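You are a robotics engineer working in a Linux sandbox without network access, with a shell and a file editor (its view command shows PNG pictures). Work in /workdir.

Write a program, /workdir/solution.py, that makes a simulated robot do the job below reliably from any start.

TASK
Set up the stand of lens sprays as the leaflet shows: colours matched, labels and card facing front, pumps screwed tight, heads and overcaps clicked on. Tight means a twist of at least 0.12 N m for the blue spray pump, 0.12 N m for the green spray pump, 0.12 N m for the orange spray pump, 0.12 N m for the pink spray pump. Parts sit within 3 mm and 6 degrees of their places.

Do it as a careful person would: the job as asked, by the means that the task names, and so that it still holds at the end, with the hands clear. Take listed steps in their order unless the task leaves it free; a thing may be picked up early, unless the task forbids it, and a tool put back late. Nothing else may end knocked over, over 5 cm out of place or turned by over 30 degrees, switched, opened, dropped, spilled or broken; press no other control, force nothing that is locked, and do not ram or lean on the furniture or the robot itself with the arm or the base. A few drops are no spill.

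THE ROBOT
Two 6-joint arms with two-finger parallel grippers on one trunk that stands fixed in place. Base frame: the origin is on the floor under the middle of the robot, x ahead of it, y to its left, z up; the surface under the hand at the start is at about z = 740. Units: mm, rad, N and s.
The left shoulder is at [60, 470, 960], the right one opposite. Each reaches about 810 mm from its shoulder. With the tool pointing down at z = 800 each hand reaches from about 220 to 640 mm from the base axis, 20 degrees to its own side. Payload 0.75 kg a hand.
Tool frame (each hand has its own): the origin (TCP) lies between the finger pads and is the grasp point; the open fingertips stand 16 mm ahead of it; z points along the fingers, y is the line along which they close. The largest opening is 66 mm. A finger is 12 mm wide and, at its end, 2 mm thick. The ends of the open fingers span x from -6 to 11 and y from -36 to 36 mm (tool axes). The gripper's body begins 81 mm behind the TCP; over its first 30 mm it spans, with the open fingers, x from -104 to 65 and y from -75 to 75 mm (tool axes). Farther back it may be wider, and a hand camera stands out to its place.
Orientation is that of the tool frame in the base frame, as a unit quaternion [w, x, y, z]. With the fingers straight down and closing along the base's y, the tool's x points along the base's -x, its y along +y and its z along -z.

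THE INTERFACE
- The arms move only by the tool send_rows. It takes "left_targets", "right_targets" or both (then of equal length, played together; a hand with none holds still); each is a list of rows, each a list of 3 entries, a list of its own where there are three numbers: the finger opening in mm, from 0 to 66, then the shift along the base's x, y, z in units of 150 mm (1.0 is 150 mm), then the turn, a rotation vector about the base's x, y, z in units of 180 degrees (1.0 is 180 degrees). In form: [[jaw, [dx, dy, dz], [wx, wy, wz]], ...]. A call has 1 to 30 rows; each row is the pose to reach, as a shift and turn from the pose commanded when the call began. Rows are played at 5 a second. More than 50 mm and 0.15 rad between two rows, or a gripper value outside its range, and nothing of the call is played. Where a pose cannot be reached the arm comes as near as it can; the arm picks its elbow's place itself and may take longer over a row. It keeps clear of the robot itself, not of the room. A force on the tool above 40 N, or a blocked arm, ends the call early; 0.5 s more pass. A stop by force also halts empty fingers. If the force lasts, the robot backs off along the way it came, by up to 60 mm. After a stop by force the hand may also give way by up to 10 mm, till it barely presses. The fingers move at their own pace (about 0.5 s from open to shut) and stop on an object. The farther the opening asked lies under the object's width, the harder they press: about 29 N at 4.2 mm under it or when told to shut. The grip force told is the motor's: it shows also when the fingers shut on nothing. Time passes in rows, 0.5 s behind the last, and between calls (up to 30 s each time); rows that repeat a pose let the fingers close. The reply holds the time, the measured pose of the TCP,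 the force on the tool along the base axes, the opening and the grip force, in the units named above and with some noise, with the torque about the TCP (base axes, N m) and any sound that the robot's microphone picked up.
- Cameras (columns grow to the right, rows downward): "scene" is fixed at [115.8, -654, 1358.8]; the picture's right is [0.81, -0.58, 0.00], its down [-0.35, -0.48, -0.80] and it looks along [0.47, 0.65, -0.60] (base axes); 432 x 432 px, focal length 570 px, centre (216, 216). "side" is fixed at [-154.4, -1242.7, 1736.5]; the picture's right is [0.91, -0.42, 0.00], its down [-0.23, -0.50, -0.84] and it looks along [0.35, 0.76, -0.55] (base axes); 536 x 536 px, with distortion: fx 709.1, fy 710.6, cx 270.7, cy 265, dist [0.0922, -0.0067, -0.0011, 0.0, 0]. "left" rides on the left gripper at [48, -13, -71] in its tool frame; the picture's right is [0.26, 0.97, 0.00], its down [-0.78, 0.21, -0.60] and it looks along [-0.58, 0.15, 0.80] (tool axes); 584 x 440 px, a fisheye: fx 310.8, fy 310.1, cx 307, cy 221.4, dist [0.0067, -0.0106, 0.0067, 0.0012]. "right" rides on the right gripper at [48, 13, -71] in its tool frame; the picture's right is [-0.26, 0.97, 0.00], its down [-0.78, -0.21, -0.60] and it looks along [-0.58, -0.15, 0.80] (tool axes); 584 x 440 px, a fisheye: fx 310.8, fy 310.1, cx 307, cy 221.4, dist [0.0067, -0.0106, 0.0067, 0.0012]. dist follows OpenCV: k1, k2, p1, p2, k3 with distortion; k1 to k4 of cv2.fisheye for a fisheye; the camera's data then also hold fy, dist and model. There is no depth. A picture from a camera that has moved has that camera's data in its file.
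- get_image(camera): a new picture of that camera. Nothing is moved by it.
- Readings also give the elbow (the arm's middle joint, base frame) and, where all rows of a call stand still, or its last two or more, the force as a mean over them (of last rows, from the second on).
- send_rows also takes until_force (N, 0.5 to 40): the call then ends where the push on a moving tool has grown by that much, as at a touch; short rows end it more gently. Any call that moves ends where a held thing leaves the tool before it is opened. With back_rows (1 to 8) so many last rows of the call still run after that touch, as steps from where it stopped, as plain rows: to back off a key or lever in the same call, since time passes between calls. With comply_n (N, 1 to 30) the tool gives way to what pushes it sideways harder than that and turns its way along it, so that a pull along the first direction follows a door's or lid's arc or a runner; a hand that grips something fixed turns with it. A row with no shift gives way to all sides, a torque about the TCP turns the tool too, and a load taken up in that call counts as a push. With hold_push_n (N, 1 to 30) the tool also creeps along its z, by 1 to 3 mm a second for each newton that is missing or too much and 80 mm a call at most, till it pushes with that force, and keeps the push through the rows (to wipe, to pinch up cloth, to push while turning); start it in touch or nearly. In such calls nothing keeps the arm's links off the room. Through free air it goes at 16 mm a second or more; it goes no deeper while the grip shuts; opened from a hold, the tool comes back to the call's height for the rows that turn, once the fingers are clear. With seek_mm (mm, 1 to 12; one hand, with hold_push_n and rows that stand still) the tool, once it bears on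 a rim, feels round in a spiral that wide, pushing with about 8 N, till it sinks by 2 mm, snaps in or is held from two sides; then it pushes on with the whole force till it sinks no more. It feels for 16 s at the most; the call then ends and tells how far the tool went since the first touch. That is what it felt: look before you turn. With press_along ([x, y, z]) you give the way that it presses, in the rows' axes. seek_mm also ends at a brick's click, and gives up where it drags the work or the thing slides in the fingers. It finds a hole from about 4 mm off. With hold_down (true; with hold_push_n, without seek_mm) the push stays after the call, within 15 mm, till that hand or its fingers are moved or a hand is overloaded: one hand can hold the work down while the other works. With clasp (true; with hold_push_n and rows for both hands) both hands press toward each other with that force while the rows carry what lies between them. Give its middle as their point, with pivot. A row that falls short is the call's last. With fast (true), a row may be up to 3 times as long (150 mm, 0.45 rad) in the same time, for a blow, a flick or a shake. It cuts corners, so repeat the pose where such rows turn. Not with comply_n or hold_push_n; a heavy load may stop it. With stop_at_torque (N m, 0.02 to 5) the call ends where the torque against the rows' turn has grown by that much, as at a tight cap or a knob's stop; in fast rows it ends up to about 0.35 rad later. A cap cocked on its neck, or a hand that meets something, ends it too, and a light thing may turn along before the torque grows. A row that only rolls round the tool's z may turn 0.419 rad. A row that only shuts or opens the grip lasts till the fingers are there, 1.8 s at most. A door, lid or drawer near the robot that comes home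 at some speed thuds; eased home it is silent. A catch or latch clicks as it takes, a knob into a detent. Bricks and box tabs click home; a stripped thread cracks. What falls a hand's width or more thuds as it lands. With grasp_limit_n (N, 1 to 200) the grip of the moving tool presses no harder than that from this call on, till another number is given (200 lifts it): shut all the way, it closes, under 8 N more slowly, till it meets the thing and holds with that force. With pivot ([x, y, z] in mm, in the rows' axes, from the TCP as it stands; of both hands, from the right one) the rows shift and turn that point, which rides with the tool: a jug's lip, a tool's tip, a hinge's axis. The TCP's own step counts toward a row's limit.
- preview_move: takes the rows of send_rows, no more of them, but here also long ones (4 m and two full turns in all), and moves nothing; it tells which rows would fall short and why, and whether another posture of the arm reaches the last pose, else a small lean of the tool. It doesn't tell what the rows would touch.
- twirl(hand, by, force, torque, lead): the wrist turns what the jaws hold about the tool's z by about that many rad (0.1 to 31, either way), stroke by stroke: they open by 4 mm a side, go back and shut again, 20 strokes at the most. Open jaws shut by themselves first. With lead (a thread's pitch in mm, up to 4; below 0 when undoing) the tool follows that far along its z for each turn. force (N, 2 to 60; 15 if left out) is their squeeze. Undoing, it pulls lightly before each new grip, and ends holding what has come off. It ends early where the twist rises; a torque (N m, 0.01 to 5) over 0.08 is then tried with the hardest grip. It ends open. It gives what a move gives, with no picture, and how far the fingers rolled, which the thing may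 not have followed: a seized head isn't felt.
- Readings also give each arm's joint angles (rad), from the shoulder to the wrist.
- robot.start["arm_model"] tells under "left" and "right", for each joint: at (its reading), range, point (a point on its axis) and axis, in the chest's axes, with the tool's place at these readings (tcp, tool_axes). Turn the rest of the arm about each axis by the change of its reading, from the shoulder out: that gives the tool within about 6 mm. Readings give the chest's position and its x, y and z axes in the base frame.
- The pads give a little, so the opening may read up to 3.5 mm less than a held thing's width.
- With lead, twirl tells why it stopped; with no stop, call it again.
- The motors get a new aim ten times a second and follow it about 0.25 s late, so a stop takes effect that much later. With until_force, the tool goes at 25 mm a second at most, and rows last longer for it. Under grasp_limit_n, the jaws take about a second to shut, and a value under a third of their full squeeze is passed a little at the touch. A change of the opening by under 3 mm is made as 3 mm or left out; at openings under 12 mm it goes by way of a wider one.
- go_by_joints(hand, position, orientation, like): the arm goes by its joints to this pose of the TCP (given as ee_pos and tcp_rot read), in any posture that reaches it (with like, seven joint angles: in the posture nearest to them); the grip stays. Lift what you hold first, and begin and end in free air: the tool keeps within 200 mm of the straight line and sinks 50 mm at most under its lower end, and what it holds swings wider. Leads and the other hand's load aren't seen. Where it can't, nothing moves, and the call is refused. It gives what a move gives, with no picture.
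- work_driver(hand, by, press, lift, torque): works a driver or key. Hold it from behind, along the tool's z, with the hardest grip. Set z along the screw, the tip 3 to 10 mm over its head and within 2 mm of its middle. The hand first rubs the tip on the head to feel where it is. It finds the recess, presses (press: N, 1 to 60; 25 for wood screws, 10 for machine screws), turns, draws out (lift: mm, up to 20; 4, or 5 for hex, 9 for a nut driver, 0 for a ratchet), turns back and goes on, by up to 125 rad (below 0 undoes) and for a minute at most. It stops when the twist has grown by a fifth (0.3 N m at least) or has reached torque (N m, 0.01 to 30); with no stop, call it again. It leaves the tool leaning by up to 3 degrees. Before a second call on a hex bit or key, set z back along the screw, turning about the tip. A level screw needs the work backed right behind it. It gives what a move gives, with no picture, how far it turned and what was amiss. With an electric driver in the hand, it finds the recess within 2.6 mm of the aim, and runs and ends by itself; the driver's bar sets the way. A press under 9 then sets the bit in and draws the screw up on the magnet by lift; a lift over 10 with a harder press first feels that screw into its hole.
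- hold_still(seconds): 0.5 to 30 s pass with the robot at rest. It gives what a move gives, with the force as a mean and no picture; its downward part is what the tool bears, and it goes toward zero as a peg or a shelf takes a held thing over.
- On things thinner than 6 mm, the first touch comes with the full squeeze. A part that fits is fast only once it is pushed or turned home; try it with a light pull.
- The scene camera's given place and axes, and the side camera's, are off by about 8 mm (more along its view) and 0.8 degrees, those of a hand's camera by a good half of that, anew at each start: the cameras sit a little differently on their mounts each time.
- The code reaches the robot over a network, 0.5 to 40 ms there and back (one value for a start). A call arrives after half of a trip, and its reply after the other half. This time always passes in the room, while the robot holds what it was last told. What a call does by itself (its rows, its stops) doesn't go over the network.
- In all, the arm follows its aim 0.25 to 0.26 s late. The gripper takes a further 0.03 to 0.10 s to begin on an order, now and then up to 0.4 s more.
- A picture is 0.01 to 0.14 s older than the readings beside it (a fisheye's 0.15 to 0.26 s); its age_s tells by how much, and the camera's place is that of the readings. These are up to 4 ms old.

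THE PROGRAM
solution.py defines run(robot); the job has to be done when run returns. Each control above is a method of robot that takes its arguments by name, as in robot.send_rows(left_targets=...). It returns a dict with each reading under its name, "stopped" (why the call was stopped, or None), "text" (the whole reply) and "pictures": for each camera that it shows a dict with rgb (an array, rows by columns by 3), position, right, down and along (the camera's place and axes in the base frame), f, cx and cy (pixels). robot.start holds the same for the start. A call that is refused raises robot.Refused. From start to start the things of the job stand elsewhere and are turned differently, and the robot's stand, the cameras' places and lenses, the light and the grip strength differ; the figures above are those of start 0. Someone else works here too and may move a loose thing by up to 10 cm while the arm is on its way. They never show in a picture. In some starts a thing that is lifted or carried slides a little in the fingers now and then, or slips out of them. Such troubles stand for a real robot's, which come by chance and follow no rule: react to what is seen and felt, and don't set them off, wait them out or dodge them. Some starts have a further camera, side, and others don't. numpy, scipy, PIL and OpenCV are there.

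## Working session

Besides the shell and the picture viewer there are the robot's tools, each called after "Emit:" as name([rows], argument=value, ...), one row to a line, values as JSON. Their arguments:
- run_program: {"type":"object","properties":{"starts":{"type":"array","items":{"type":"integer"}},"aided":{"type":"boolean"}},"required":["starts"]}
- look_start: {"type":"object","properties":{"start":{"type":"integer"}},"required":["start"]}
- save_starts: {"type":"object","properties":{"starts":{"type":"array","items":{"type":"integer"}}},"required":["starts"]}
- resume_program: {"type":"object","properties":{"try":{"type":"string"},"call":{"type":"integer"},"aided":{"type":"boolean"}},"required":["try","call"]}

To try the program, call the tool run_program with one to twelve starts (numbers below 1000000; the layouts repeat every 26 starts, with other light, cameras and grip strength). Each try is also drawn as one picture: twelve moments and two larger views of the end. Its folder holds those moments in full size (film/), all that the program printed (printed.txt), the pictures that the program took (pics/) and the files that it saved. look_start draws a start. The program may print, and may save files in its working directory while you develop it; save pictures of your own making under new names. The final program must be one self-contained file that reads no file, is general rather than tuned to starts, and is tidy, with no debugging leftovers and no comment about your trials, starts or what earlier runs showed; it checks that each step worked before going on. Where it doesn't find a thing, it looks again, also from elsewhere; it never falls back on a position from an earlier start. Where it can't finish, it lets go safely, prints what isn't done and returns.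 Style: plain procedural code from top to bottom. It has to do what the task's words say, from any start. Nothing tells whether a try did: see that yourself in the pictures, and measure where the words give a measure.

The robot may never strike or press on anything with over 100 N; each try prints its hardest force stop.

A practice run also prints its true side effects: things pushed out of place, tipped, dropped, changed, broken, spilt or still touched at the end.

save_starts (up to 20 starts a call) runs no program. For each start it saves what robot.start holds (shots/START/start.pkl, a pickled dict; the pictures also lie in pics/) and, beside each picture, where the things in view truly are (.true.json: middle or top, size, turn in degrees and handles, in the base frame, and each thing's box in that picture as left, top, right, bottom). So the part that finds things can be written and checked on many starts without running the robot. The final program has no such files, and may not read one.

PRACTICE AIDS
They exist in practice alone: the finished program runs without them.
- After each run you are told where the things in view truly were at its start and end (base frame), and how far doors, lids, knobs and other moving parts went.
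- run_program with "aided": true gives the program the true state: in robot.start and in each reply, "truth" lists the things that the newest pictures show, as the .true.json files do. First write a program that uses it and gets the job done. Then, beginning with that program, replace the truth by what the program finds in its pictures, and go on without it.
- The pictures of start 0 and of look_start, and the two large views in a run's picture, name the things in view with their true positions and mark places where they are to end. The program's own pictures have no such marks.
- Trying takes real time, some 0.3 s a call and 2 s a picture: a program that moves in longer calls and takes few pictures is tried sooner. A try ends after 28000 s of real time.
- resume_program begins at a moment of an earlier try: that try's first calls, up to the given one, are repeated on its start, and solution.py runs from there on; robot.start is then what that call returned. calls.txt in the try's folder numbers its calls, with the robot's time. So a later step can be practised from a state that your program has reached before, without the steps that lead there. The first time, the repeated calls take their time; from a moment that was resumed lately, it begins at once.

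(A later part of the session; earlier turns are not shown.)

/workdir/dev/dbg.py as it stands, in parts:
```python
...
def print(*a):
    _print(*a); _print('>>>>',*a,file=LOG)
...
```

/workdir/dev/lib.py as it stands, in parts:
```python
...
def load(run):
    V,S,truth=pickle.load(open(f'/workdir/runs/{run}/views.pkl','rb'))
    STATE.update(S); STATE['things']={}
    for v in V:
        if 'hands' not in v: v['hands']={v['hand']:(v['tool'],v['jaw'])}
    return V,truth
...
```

```bash
cd /workdir; ls -la runs/021_start2 runs/020_start2 | head -40; grep -v "   lift" runs/021_start2/log.txt | cut -c1-170 | head -120
```

```text
runs/020_start2:
total 2828
drwxr-xr-x  2 agent agent    4096 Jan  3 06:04 .
drwxr-xr-x 45 agent agent    4096 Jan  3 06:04 ..
-rw-r--r--  1 agent agent   41295 Jan  1  1970 calls.txt
-rw-r--r--  1 agent agent 1191595 Jan  1  1970 film.png
-rw-r--r--  1 agent agent   27923 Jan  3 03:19 log.txt
-rw-r--r--  1 agent agent  231888 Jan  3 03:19 marks.pkl
-rw-r--r--  1 agent agent     188 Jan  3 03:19 printed.txt
-rw-r--r--  1 agent agent   98838 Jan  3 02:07 solution.py
-rw-r--r--  1 agent agent 1279489 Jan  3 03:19 texts.pkl

runs/021_start2:
total 1684
drwxr-xr-x  2 agent agent    4096 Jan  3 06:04 .
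drwxr-xr-x 45 agent agent    4096 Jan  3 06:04 ..
-rw-r--r--  1 agent agent   44007 Jan  1  1970 calls.txt
-rw-r--r--  1 agent agent 1204248 Jan  1  1970 film.png
-rw-r--r--  1 agent agent   20976 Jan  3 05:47 log.txt
-rw-r--r--  1 agent agent  110280 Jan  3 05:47 marks.pkl
-rw-r--r--  1 agent agent     585 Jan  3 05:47 printed.txt
-rw-r--r--  1 agent agent  108402 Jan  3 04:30 solution.py
-rw-r--r--  1 agent agent  210323 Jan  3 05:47 texts.pkl
   0 MARK head_blue 1561
   0 PLAN blue head ([('right', (13.8), [([-32.0, 65.0], '', 1.6), ([-60.0, 65.0], '', 0.7)]), ('left', (13.8), [([-30.0, 60.0], '', 0.6), ([-0.0, 60.0], '', 0.0)])], (0)
   1 rest fit blue head 0.63 [ 1.2  -0.55 -0.14] 1.44
   2 rest fit blue head 0.7 [-0.45  0.22  0.03] 1.74
   3 rest fit blue head 0.68 [0.12 0.16 0.44] -0.42
   3     desc 2.8/1.6 1.3/1.5 0.7/2.6 [-1.11 -0.39 -1.89] 
   3 width 12.4 33.0
   4 held fit blue head 0.59 0.48 [-1.03 -0.11  0.39] [-1.2  -1.97 -1.16]
   5 held fit blue head 0.8 0.64 [0.33 0.1  0.5 ] [ 0.55 -0.89  2.11]
   5     desc 3.0/4.5 3.0/3.7 3.0/2.6 3.0/1.4 3.0/-0.1 3.0/0.2 [ 0.87  0.06 -1.97] STOP
   6 rest fit blue head 0.59 [-0.06  1.76  1.38] 1.44
   6 PLAN blue head ([('left', (13.8), [([-29.0, 60.0], '', 0.9), ([-0.0, 60.0], '', 0.0)])], (0))
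   7 rest fit blue head 0.79 [-1.16 -0.16 -0.33] -1.2
>>>> blue head: the left arm finds no clear way
   7 TROUBLE click_on 1595
   8 inspect blue head [314.7  -75.96 757.75] [-0.47  0.88  0.  ] 1.0 [-1.    0.04  0.  ] ((0.08054782525520915), (0.0))
   9 inspect blue head [314.84 -75.76 758.2 ] [ 0.87 -0.49  0.  ] 1.0 None ((2.197163742673536), (0.14103810903894584))
   9 rest fit blue head 0.66 [ 0.12 -0.   -0.1 ] -2.25
   9 PLAN blue head ([('left', (13.8), [([-32.0, 60.0], '', 1.0), ([-0.0, 60.0], '', 0.0)])], (0))
  10 rest fit blue head 0.81 [-0.02 -0.68 -0.18] 2.04
  11 rest fit blue head 0.65 [-0.33  0.97 -1.05] -0.41
  12 rest fit blue head 0.61 [ 0.2  -0.36 -0.55] -0.54
  12     desc 2.7/0.8 1.9/3.4 0.0/0.6 [-0.44  0.29 -1.04] 
  12 width 12.6 33.1
  13 held fit blue head 0.65 0.52 [ 0.06 -0.05  0.49] [ 0.24 -1.42  0.48]
  13 MARK held_blue_head 1619
  14 held fit blue head 0.51 0.41 [-0.02 -0.05 -0.  ] [ 0.51 -0.31  0.66]
  14 rest fit stand 0.3 [ 1.52  0.81 -0.61] 0.58
  14 rest fit blue bottle 0.48 [-0.06 -0.01  0.24] -1.26
  14 rest fit blue pump 0.42 [-0.22 -0.03  0.24] -0.0
  15 WATCHED True
  15     desc 4.0/6.2 1.9/2.9 0.0/0.5 0.0/0.6 0.0/-0.1 0.0/0.1 [0.43 0.51 7.81] 
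  16 held fit blue head 0.31 0.25 [-0.22 -0.15  0.11] [-0.3   0.16 -0.31]
  16 rest fit stand 0.35 [ 0.71 -0.53  0.05] 0.24
  16 rest fit blue bottle 0.5 [ 0.1   0.07 -0.05] -0.17
  16 rest fit blue pump 0.4 [ 0.01 -0.01  0.  ] -0.0
  17 rest fit stand 0.39 [-0.67 -1.16 -0.1 ] -1.63
  17 rest fit blue bottle 0.55 [-0.85 -0.04 -0.51] -1.59
  17 rest fit blue pump 0.56 [-0.06  0.14 -0.05] -0.0
  17   side 0.36 [-0.76  0.73  2.02] angle 61.84 depth -2.04 rest 1.23
  17   MISS blue head [-1.36  0.6   9.05] [0.42 0.54 0.8 ]
  17     desc 0.0/-0.7 0.0/0.6 0.0/-0.6 0.0/0.5 [-0.66  0.07  9.24] 
  18 held fit blue head 0.32 0.25 [ 0.03  0.06 -0.04] [0.31 0.09 0.51]
  18 rest fit stand 0.37 [-0.59 -0.01 -0.41] -0.11
  18 rest fit blue bottle 0.56 [-0.15  0.01  0.13] 0.1
  18 rest fit blue pump 0.47 [-0.16 -0.05  0.18] -0.0
  19 rest fit stand 0.38 [-0.   -0.97  0.15] -1.56
  19 rest fit blue bottle 0.54 [-0.68 -0.13 -0.66] -2.91
  19 rest fit blue pump 0.54 [-0.08  0.14 -0.06] -0.0
  19   side 0.3 [-1.07  0.6   1.47] angle 62.08 depth -1.94 rest 0.59
  19   MISS blue head [0.08 0.19 9.29] [ 0.47  0.52 -0.41]
  19     desc 1.4/0.1 1.3/-0.4 1.7/3.4 2.0/0.4 2.0/-0.3 2.0/0.2 2.0/-0.2 [ 1.92 -2.46  6.11] STOP
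  20 held fit blue head 0.29 0.23 [ 0.1   0.1  -0.55] [0.07 0.48 0.35]
  20 rest fit stand 0.34 [ 1.69 -0.78  0.16] -0.63
  20 rest fit blue bottle 0.5 [0.15 0.08 0.05] -0.2
  20 rest fit blue pump 0.37 [ 0.23 -0.03 -0.13] -0.0
  21 rest fit stand 0.38 [-1.84 -0.55  0.04] -1.22
  21 rest fit blue bottle 0.55 [ 1.   -0.11 -0.38] -0.44
  21 rest fit blue pump 0.59 [ 0.1   0.19 -0.15] 0.0
  21   side 0.55 [-1.08  0.64  1.39] angle 61.4 depth -1.91 rest 0.57
  21   DOWN blue head 6.44 [-1.46 -1.79  6.44] [-1.0, -0.1, 11.7]
  21     desc 4.0/5.2 0.0/-0.1 1.1/-0.2 1.3/1.8 0.0/1.2 [-0.12  0.02  8.15] 
  22 held fit blue head 0.32 0.26 [ 0.28 -0.14  0.31] [-0.53  0.07 -0.66]
  22 rest fit stand 0.37 [-0.34 -0.79  0.01] 0.84
  22 rest fit blue bottle 0.51 [ 0.08  0.03 -0.15] -0.12
  22 rest fit blue pump 0.44 [-0.21  0.12  0.09] -0.0
  23 rest fit stand 0.37 [-1.49  0.1   0.33] -1.75
  23 rest fit blue bottle 0.53 [-0.81 -0.31 -0.83] -0.09
  23 rest fit blue pump 0.55 [-0.02  0.1  -0.09] -0.0
  23   side 0.55 [-1.09  0.79  1.67] angle 61.31 depth -2.13 rest 0.79
  23   MISS blue head [1.36 0.67 7.91] [0.12 0.19 0.8 ]
  23     desc 0.0/0.1 0.0/-0.0 0.0/0.4 [-0.32 -0.23  7.44] 
  24 held fit blue head 0.29 0.23 [-0.13  0.06 -0.23] [ 0.22 -0.04  0.6 ]
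  24 rest fit stand 0.36 [-0.58  1.43 -0.57] -0.15
  24 rest fit blue bottle 0.53 [-0.03  0.04  0.02] 0.83
  24 rest fit blue pump 0.42 [-0.04 -0.02  0.03] -0.0
  25 rest fit stand 0.38 [-0.67 -0.63  0.4 ] -1.55
  25 rest fit blue bottle 0.55 [-0.79 -0.28 -0.59] 0.21
  25 rest fit blue pump 0.57 [-0.02  0.03 -0.04] -0.0
  25   side 0.57 [-1.77  0.69  1.22] angle 61.73 depth -2.4 rest 0.03
  25   MISS blue head [-0.13 -1.69  8.39] [ 0.61  0.13 -0.51]
  25     desc 0.0/1.0 0.0/-1.0 0.0/1.0 0.0/-0.1 [-0.27  0.9   7.56] 
  26 held fit blue head 0.28 0.22 [-0.11 -0.07  0.1 ] [-0.4  -0.03 -0.44]
  26 rest fit stand 0.36 [ 0.38 -0.39  0.24] 0.12
  26 rest fit blue bottle 0.51 [-0.18 -0.01  0.14] -0.27
  26 rest fit blue pump 0.4 [-0.07 -0.04  0.07] -0.0
  27 rest fit stand 0.36 [-1.07 -0.27  0.21] -1.7
  27 rest fit blue bottle 0.52 [-0.62 -0.39 -0.79] 0.1
  27 rest fit blue pump 0.54 [-0.01  0.08 -0.06] 0.0
  27   side 0.54 [-1.75  0.79  1.59] angle 61.04 depth -2.65 rest 0.33
  27   MISS blue head [-0.24  1.24  7.23] [0.89 0.54 0.83]
  27     desc 0.0/-0.6 0.0/0.9 0.0/-0.7 0.0/0.5 [-0.41  0.49  6.98] 
  28 held fit blue head 0.27 0.22 [ 0.04 -0.09  0.02] [0.05 0.16 0.19]
  28 rest fit stand 0.35 [0.43 0.25 0.16] 0.39
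  28 rest fit blue bottle 0.53 [-0.07 -0.01 -0.15] -0.72
  28 rest fit blue pump 0.41 [-0.02  0.05 -0.06] -0.0
  29 rest fit stand 0.38 [-1.57 -0.46  0.02] -2.13
  29 rest fit blue bottle 0.55 [-1.07 -0.09 -0.73] -2.02
  29 rest fit blue pump 0.56 [-0.05  0.14 -0.09] -0.0
  29   side 0.55 [-1.5   0.82  1.5 ] angle 61.27 depth -2.39 rest 0.41
  29   MISS blue head [0.02 0.26 6.85] [0.54 0.73 0.64]
  29     desc 2.0/0.4 2.0/0.9 2.0/0.4 2.0/0.1 2.0/0.1 [ 3.23 -1.83  5.03] STOP
  30 held fit blue head 0.25 0.2 [ 0.69  0.   -0.23] [0.12 0.18 0.33]
  30 rest fit stand 0.37 [ 0.98 -1.44 -1.32] -1.48
  30 rest fit blue bottle 0.4 [-0.08 -0.03  0.38] 0.08
  30 rest fit blue pump 0.37 [ 0.14 -0.16 -0.02] -0.0
  31 rest fit stand 0.36 [-2.63  0.42  1.54] -0.77
  31 rest fit blue bottle 0.53 [ 1.02 -0.51 -0.59] -0.74
  31 rest fit blue pump 0.57 [ 0.06 -0.02 -0.1 ] 0.0
  31   side 0.57 [-0.52  0.41  0.47] angle 61.26 depth -0.85 rest 0.13
  31   DOWN blue head 4.92 [ 0.41 -0.36  4.92] [-1.3, 1.6, 8.9]
  31     desc 4.0/4.3 0.0/2.1 0.0/-0.5 0.0/0.1 0.0/0.0 [0.52 1.02 8.09] 
  32 held fit blue head 0.26 0.21 [-0.39  0.08 -0.42] [0.   0.27 0.16]
  32 rest fit stand 0.29 [-0.11  0.16 -0.06] 0.19
  32 rest fit blue bottle 0.22 [-0.39  1.02  0.08] 0.09
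  32 rest fit blue pump 0.11 [ 0.01 -0.24 -0.  ] 0.0
>>>> blue head: the blue pump is not where it was
  32 TROUBLE click_on 1687
  32   SAID heard: snap
  33 held fit blue head 0.07 0.08 [-0.61 -0.02 -1.02] [-0.27  6.3  -0.34]
```

```bash
cd /workdir; grep -v -E "   lift|rest fit" runs/021_start2/log.txt | cut -c1-150 | sed -n '/MARK head_green/,$p' | grep -v "held fit" | head -120; ls runs/*/views.pkl | wc -l; du -sh /workdir; df -h /workdir | tail -1
```

```text
  47 MARK head_green 1742
  47 PLAN green head ([('right', (13.8), [([44.0, 65.0], '', 2.6), ([45.0, 65.0], '', 1.2)])], (0))
  50     desc 2.6/2.2 0.0/1.3 0.0/-0.5 0.6/-0.2 0.8/0.0 0.8/1.3 [-0.6  -0.98 -0.51] 
  50 width 12.6 33.0
  51 MARK held_green_head 1763
  53 WATCHED True
  53     desc 2.7/4.1 0.0/2.0 0.0/0.1 0.0/-1.4 0.0/1.1 [-1.16  0.61  6.82] 
  55   side 0.45 [-2.38 -1.68  0.99] angle 78.38 depth -2.79 rest 1.09
  55   MISS green head [-2.28 -0.15  8.46] [-0.43  0.84  0.02]
  55     desc 0.0/-0.5 0.0/0.2 0.0/-0.2 0.0/0.8 [-1.55  0.45  8.19] 
  57   side 0.45 [-1.23 -1.54  1.68] angle 78.35 depth -2.5 rest -0.23
  57   MISS green head [-2.13  0.45  7.51] [-0.18  0.64 -0.36]
  57     desc 0.0/-0.8 0.0/2.4 [-0.48 -0.44  5.92] 
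  59   side 0.41 [-0.86 -0.89  0.66] angle 78.63 depth -1.34 rest 0.19
  59   MISS green head [ 0.43 -0.23  5.88] [-0.2   0.52 -0.14]
  59     desc 2.0/-0.3 2.0/-0.5 0.0/0.8 2.0/0.2 2.0/0.3 2.0/0.3 [2.33 1.5  5.23] STOP
  61   side 0.46 [-1.19 -1.33  1.32] angle 77.84 depth -2.16 rest -0.05
  61   DOWN green head 4.7 [0.34 0.33 4.7 ] [4.3, 5.3, 7.3]
  61     desc 1.2/0.0 1.2/-0.4 1.6/-0.3 2.0/1.7 0.0/1.5 0.0/1.9 0.0/-0.0 [0.09 0.01 6.71] 
  63   side 0.56 [-0.61 -1.1   1.26] angle 77.84 depth -1.68 rest -0.44
  63   MISS green head [0.   0.17 5.11] [-0.52  0.48  0.22]
  63     desc 2.0/0.2 2.0/1.1 2.0/0.4 2.0/-0.1 2.0/0.2 [2.   3.36 3.43] STOP
  65   side 0.46 [-0.72 -1.06  1.07] angle 77.29 depth -1.61 rest -0.25
  65   DOWN green head 3.86 [0.99 0.89 3.86] [5.7, 7.3, 10.6]
  65    press [-0.67  0.05 -1.18] [3.36, 5.35, 12.28]
  65    press [-2.35 -0.84 -2.39] [3.64, 5.0, 15.83]
  65    press [-2.01 -1.58 -2.94] [-5.7, -7.03, 16.74]
  65   SAID heard: snap
  65    press [-2.03 -3.1  -6.48] [-8.01, -10.57, 18.6]
  67   side 0.48 [ 0.33 -0.26  0.8 ] angle 77.12 depth -0.41 rest -0.8
  67 PRESSED green head -2.16 1
  69 RESULT green head [-0.2  -0.23 -0.87] 0.79
  69 MARK head_orange 1826
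  69 PLAN orange head ([('right', (13.8), [([94.0, 60.0], '', 1.4), ([-1.0, 60.0], '', 0.1)])], (0))
  72     desc 4.0/4.6 1.0/-0.1 1.1/2.8 [-1.57 -0.17 -1.7 ] 
  72 width 12.6 32.2
  73 MARK held_orange_head 1843
  75 WATCHED True
  75     desc 4.0/8.1 0.0/-0.3 0.0/0.3 0.0/-0.6 0.0/-0.3 1.1/3.5 [-0.74 -0.95  7.49] 
  77   side 0.35 [-0.19 -0.17  0.57] angle 67.26 depth -0.5 rest -0.39
  77   MISS orange head [ 0.21 -3.91  9.63] [-0.22  2.38 10.14]
  77     desc 0.0/-3.9 3.7/-0.8 [ 0.86  1.44 14.36] STOP
  79   side 0.29 [-0.46 -0.41  1.56] angle 63.76 depth -1.29 rest -1.14
  79   MISS orange head [ 1.79  0.77 13.53] [ 3.4  -2.7  10.46]
  79     desc 3.6/1.9 1.8/3.0 0.0/0.7 0.0/-0.8 0.0/2.9 [-1.24 -0.47  5.85] 
  81   side 0.3 [-1.91 -0.35  1.56] angle 59.33 depth -2.68 rest -0.38
  81   MISS orange head [-1.71  0.47  6.52] [ 5.59 -5.27  5.71]
  81     desc 0.0/0.2 [-0.5   1.17  6.37] 
  83   side 0.11 [ 1.35  0.35 -1.25] angle 60.39 depth 1.97 rest 0.41
  83   MISS orange head [ 0.51 -0.4   4.82] [ 6.21 -5.48  5.82]
  83     desc 2.0/-0.2 2.0/-0.0 2.0/-0.1 2.0/-0.0 [3.09 1.01 5.22] STOP
  85   side 0.11 [-0.11  0.23 -0.72] angle 60.63 depth 0.32 rest 0.7
  85   DOWN orange head 5.87 [0.3  0.65 5.87] [-0.1, 1.8, 9.4]
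  85     desc 4.0/4.7 0.0/-0.4 1.3/6.3 [ 0.13 -1.51  4.85] 
  87   side 0.34 [ 1.7  -0.44  1.4 ] angle 48.54 depth 0.7 rest -2.17
  87   MISS orange head [ 4.41 -0.93  4.14] [ 0.94 -1.6  -0.52]
  87     desc 2.0/-0.0 2.0/-0.8 2.0/0.1 2.0/0.6 [5.51 1.74 4.29] STOP
  89   side 0.1 [ 0.24  0.12 -0.46] angle 50.22 depth 0.56 rest 0.26
  89   DOWN orange head 5.01 [4.08 1.92 5.01] [4.4, 8.1, 8.3]
  89     desc  [-7.04 -7.75  6.13] 
  91   side 0.12 [-0.81  0.32 -0.77] angle 50.81 depth -0.22 rest 1.14
  91   MISS orange head [-6.19 -8.21  5.9 ] [-1.87  1.19  1.23]
  91     desc 2.0/3.1 2.0/1.2 2.0/3.3 1.3/-0.3 1.6/2.5 [-5.3  -7.92 -3.92] 
  91   DOWN orange head -3.92 [-4.31 -8.05 -3.92] [3.1, 4.4, 4.4]
  91    press [ 0.13 -0.84 -0.79] [3.67, 7.09, 9.69]
  91    press [-0.33 -1.03 -0.9 ] [-5.86, -8.42, 9.03]
  91    press [-0.56 -1.02 -1.29] [-5.59, -7.15, 14.19]
  91    press [-0.59 -1.01 -1.5 ] [-1.22, 2.29, 19.2]
  91    press [-0.74 -1.25 -1.7 ] [-0.42, 2.85, 23.19]
  91    press [-0.89 -1.51 -1.79] [1.71, 5.66, 26.87]
  91    press [-0.58 -1.59 -1.87] [1.47, 6.48, 31.43]
  91    press [-0.71 -1.64 -1.98] [-0.88, 1.96, 33.58]
  91   SAID stops so far: 1, the hardest at 41 N | stopped in row 4 (right hand): the force on the tool passed its limit at 41 N (the readings are fro
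>>>> orange head: the right arm was stopped: stopped in row 4 (right hand): the force on the tool passed its limit at 41 N (the readings are from afte
  91 TROUBLE click_on 1911
  91   SAID stops so far: 1, the hardest at 41 N
  91   SAID stops so far: 1, the hardest at 41 N
>>>> while freeing the hands: the right arm cannot reach along its way
>>>> while freeing the hands: the right arm cannot reach along its way
>>>> while freeing the hands: the right arm cannot reach along its way
>>>> orange head: no way is found to move the orange head
  91 TROUBLE click_on 1913
>>>> enough
  91 MARK end 1913
27
571M	/workdir
/dev/vda        252G  2.0G   80G   3% /
```

```bash
cd /workdir; python3 - <<'E'
import pickle
T=pickle.load(open('runs/021_start2/texts.pkl','rb'))
for n,t in T[-5:]: print(n,[l for l in t.split('\n') if not l.startswith(('left','chest','right_elbow','right_ft','right joints'))])
for i,(n,t) in enumerate(T):
    if 'snap' in t:
        for n,t in T[i-1:i+1]: print(i,n,[l for l in t.split('\n') if l.startswith(('clock','left_ee','left_wr','heard'))])
        break
E
ls runs/*/views.pkl | tr '\n' ' '
```

```text
send_rows ['clock: 2606.3', 'right_ee_pos: [453.3, -19.9, 859.6]', 'right_tcp_rot: [0.22, 0.26, 0.936, -0.089]', 'right_wrist_force: [-0.7, 2.2, 32.6]', 'right_mean force: [-0.88, 1.96, 33.58]', 'right_grip_width: 12.1', 'right_gripper_force: 33.1', 'right_joint angles: [1.007, 1.166, 0.0, 0.36, -0.48, 1.653, 1.517]']
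send_rows ['clock: 2607.6', 'right_ee_pos: [452.8, -19.5, 860.1]', 'right_tcp_rot: [0.225, 0.261, 0.935, -0.088]', 'right_wrist_force: [6.0, 11.9, 4.7]', 'right_grip_width: 12.2', 'right_gripper_force: 33.0', 'right_joint angles: [1.011, 1.15, 0.0, 0.393, -0.485, 1.634, 1.532]', 'stops so far: 1, the hardest at 41 N', 'stopped in row 4 (right hand): the force on the tool passed its limit at 41 N (the readings are from after the stop); the commanded pose is now the measured one']
go_by_joints ['clock: 2608.3', 'right_ee_pos: [451.6, -22.4, 860.2]', 'right_tcp_rot: [0.226, 0.254, 0.935, -0.099]', 'right_wrist_force: [-7.2, -10.4, 1.8]', 'right_grip_width: 12.2', 'right_gripper_force: 33.5', 'right_joint angles: [1.012, 1.161, 0.0, 0.375, -0.496, 1.66, 1.51]', 'stops so far: 1, the hardest at 41 N']
send_rows ['clock: 2609.7', 'right_ee_pos: [451.6, -22.0, 860.1]', 'right_tcp_rot: [0.224, 0.254, 0.935, -0.102]', 'right_wrist_force: [-6.0, -8.3, 1.8]', 'right_mean force: [-5.37, -8.93, 2.16]', 'right_grip_width: 12.2', 'right_gripper_force: 32.8', 'right_joint angles: [1.012, 1.19, 0.0, 0.316, -0.496, 1.691, 1.494]', 'stops so far: 1, the hardest at 41 N']
send_rows ['clock: 2612.6', 'right_ee_pos: [451.6, -22.0, 860.1]', 'right_tcp_rot: [0.224, 0.254, 0.935, -0.102]', 'right_wrist_force: [-5.2, -8.3, 2.5]', 'right_grip_width: 12.2', 'right_gripper_force: 33.0', 'right_joint angles: [1.012, 1.192, 0.0, 0.312, -0.496, 1.693, 1.492]', 'stops so far: 1, the hardest at 41 N']
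128 send_rows ['clock: 2312.8', 'left_ee_pos: [462.1, 114.0, 933.4]', 'left_wrist_force: [0.8, -0.9, -5.6]']
128 send_rows ['clock: 2315.6', 'left_ee_pos: [447.3, 251.7, 793.1]', 'left_wrist_force: [-0.8, -0.1, 3.0]', 'heard: snap']
runs/008_start2/views.pkl runs/009_start2/views.pkl runs/010_start2/views.pkl runs/011_start2/views.pkl runs/012_start2/views.pkl runs/013_start2/views.pkl runs/014_start2/views.pkl runs/015_start2/views.pkl runs/016_start2/views.pkl runs/017_start0/views.pkl runs/017_start1/views.pkl runs/017_start11/views.pkl runs/017_start13/views.pkl runs/017_start15/views.pkl runs/017_start18/views.pkl runs/017_start20/views.pkl runs/017_start25/views.pkl runs/017_start4/views.pkl runs/017_start6/views.pkl runs/017_start7/views.pkl runs/017_start9/views.pkl runs/018_start1/views.pkl runs/018_start15/views.pkl runs/018_start22/views.pkl runs/019_start1/views.pkl runs/019_start15/views.pkl runs/019_start20/views.pkl 
```

View /workdir/runs/021_start2/film.png

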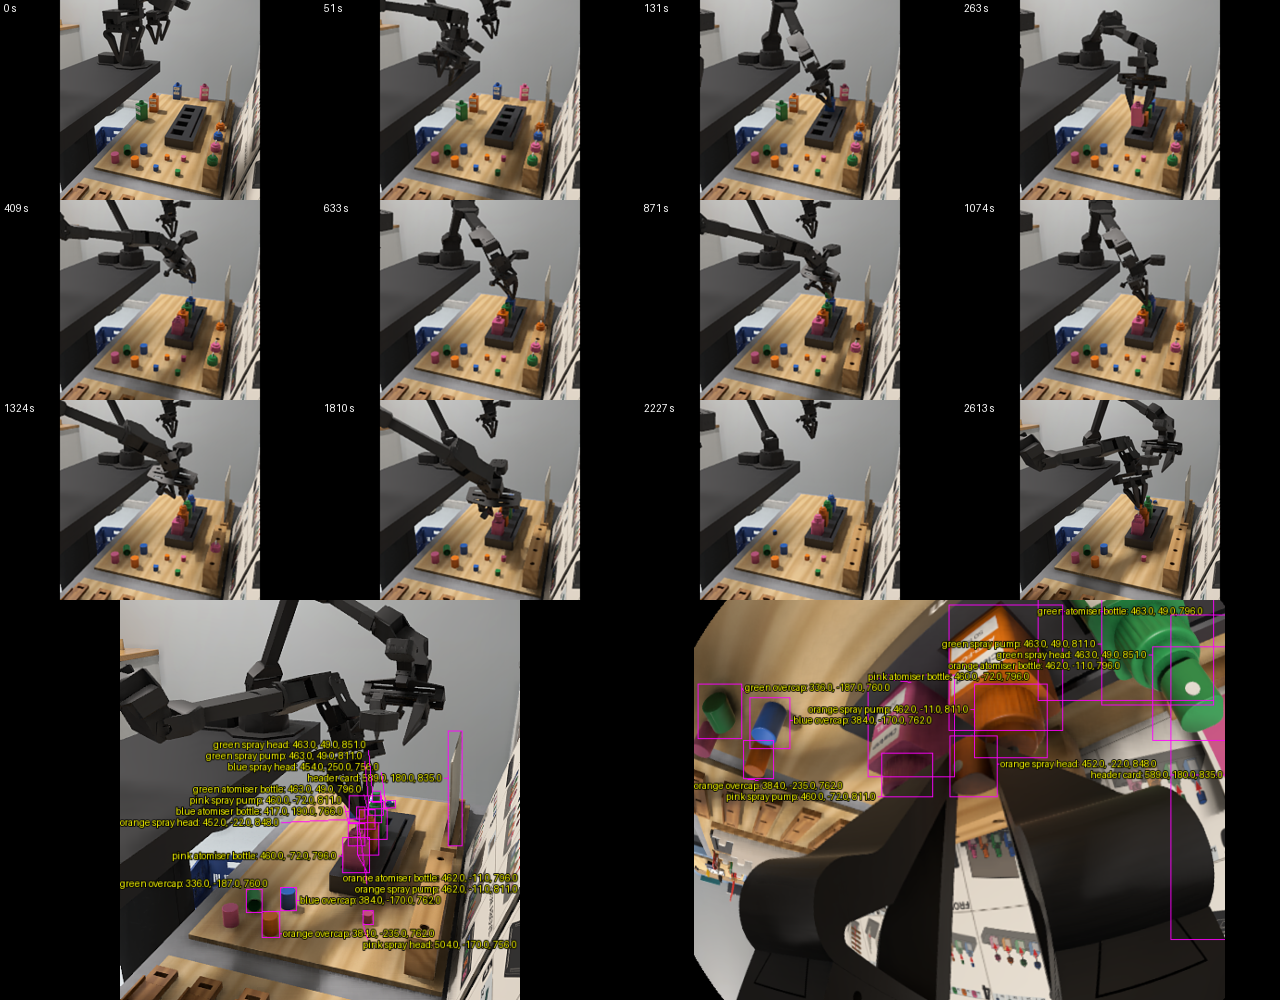

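```bash
cd /workdir; sed -n '/MARK head_orange/,$p' runs/021_start2/log.txt | grep -E "held fit|rest fit orange head|lift|width" | cut -c1-150; sed -n '/MARK head_green/,/MARK head_orange/p' runs/021_start2/log.txt | grep -E "held fit|rest fit green head" | cut -c1-150
```

```text
  70 rest fit orange head 0.63 [-0.14 -0.16 -0.27] -0.49
  71 rest fit orange head 0.63 [-0.59  0.12 -0.87] -1.34
  72 rest fit orange head 0.64 [0.24 0.25 0.75] -0.74
  72 width 12.6 32.2
  72    lift [-3.1  -0.45  0.38] [-0.16  0.87  0.22]
  72    lift [-1.12 -0.15  6.12] [-0.09  0.4  -0.14]
  72    lift [ 0.56  0.24 11.56] [ 0.1  -0.24 -0.16]
  72    lift [ 0.55  0.47 18.08] [ 0.23 -0.29 -0.06]
  72    lift [ 0.12 -0.79 24.11] [-0.14 -0.28 -0.03]
  73 held fit orange head 0.68 0.55 [-0.52  0.19  0.32] [-0.3  -2.47 -0.39]
  74 held fit orange head 0.22 0.18 [ 0.03 -0.4  -0.12] [-2.64  0.44 -5.35]
  76 held fit orange head 0.38 0.3 [ 0.1  -0.26 -0.66] [-4.92  2.04 -9.  ]
  78 held fit orange head 0.55 0.44 [-0.33  0.27  0.57] [-4.22 -0.99 -7.05]
  80 held fit orange head 0.51 0.41 [-0.4   0.26  0.61] [-1.28 -1.57 -2.13]
  82 held fit orange head 0.57 0.45 [ 0.31  0.06 -0.3 ] [-0.33 -0.15 -0.73]
  84 held fit orange head 0.54 0.43 [0.01 0.12 0.16] [-1.25 -0.7  -2.23]
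  86 held fit orange head 0.54 0.44 [-0.82  0.08  0.14] [ 0.56 -0.63  1.47]
  88 held fit orange head 0.56 0.45 [ 0.1  -0.02 -0.08] [-0.4  -0.06 -0.88]
  90 held fit orange head 0.6 0.48 [-0.04 -0.03  0.09] [ 0.   -0.35 -0.27]
  48 rest fit green head 0.81 [ 0.15  0.04 -0.16] -0.93
  49 rest fit green head 0.78 [ 0.43  0.47 -0.03] 0.05
  50 rest fit green head 0.79 [-0.36 -0.15  0.33] 0.06
  51 held fit green head 0.69 0.55 [-0.52 -0.13  0.23] [ 0.22 -1.64 -0.77]
  52 held fit green head 0.67 0.55 [-0.13  0.02  0.3 ] [ 0.32 -0.21  0.21]
  54 held fit green head 0.65 0.52 [-0.17 -0.04 -0.12] [-0.08  0.05 -0.4 ]
  56 held fit green head 0.63 0.5 [ 0.02  0.15 -0.  ] [ 0.26 -0.06  0.29]
  58 held fit green head 0.61 0.48 [ 0.05 -0.01 -0.46] [0.08 0.03 0.25]
  60 held fit green head 0.63 0.51 [ 0.11 -0.07  0.11] [-0.53  0.81 -1.05]
  62 held fit green head 0.68 0.54 [-0.12  0.    0.12] [-0.17  0.37 -0.39]
  64 held fit green head 0.6 0.48 [0.29 0.05 0.22] [-0.11 -0.12 -0.08]
  66 held fit green head 0.61 0.53 [-0.22  0.05 -0.74] [ 0.38 -1.22  0.88]
  69 rest fit green head 0.65 [-0.34 -0.21  0.71] -1.16
```

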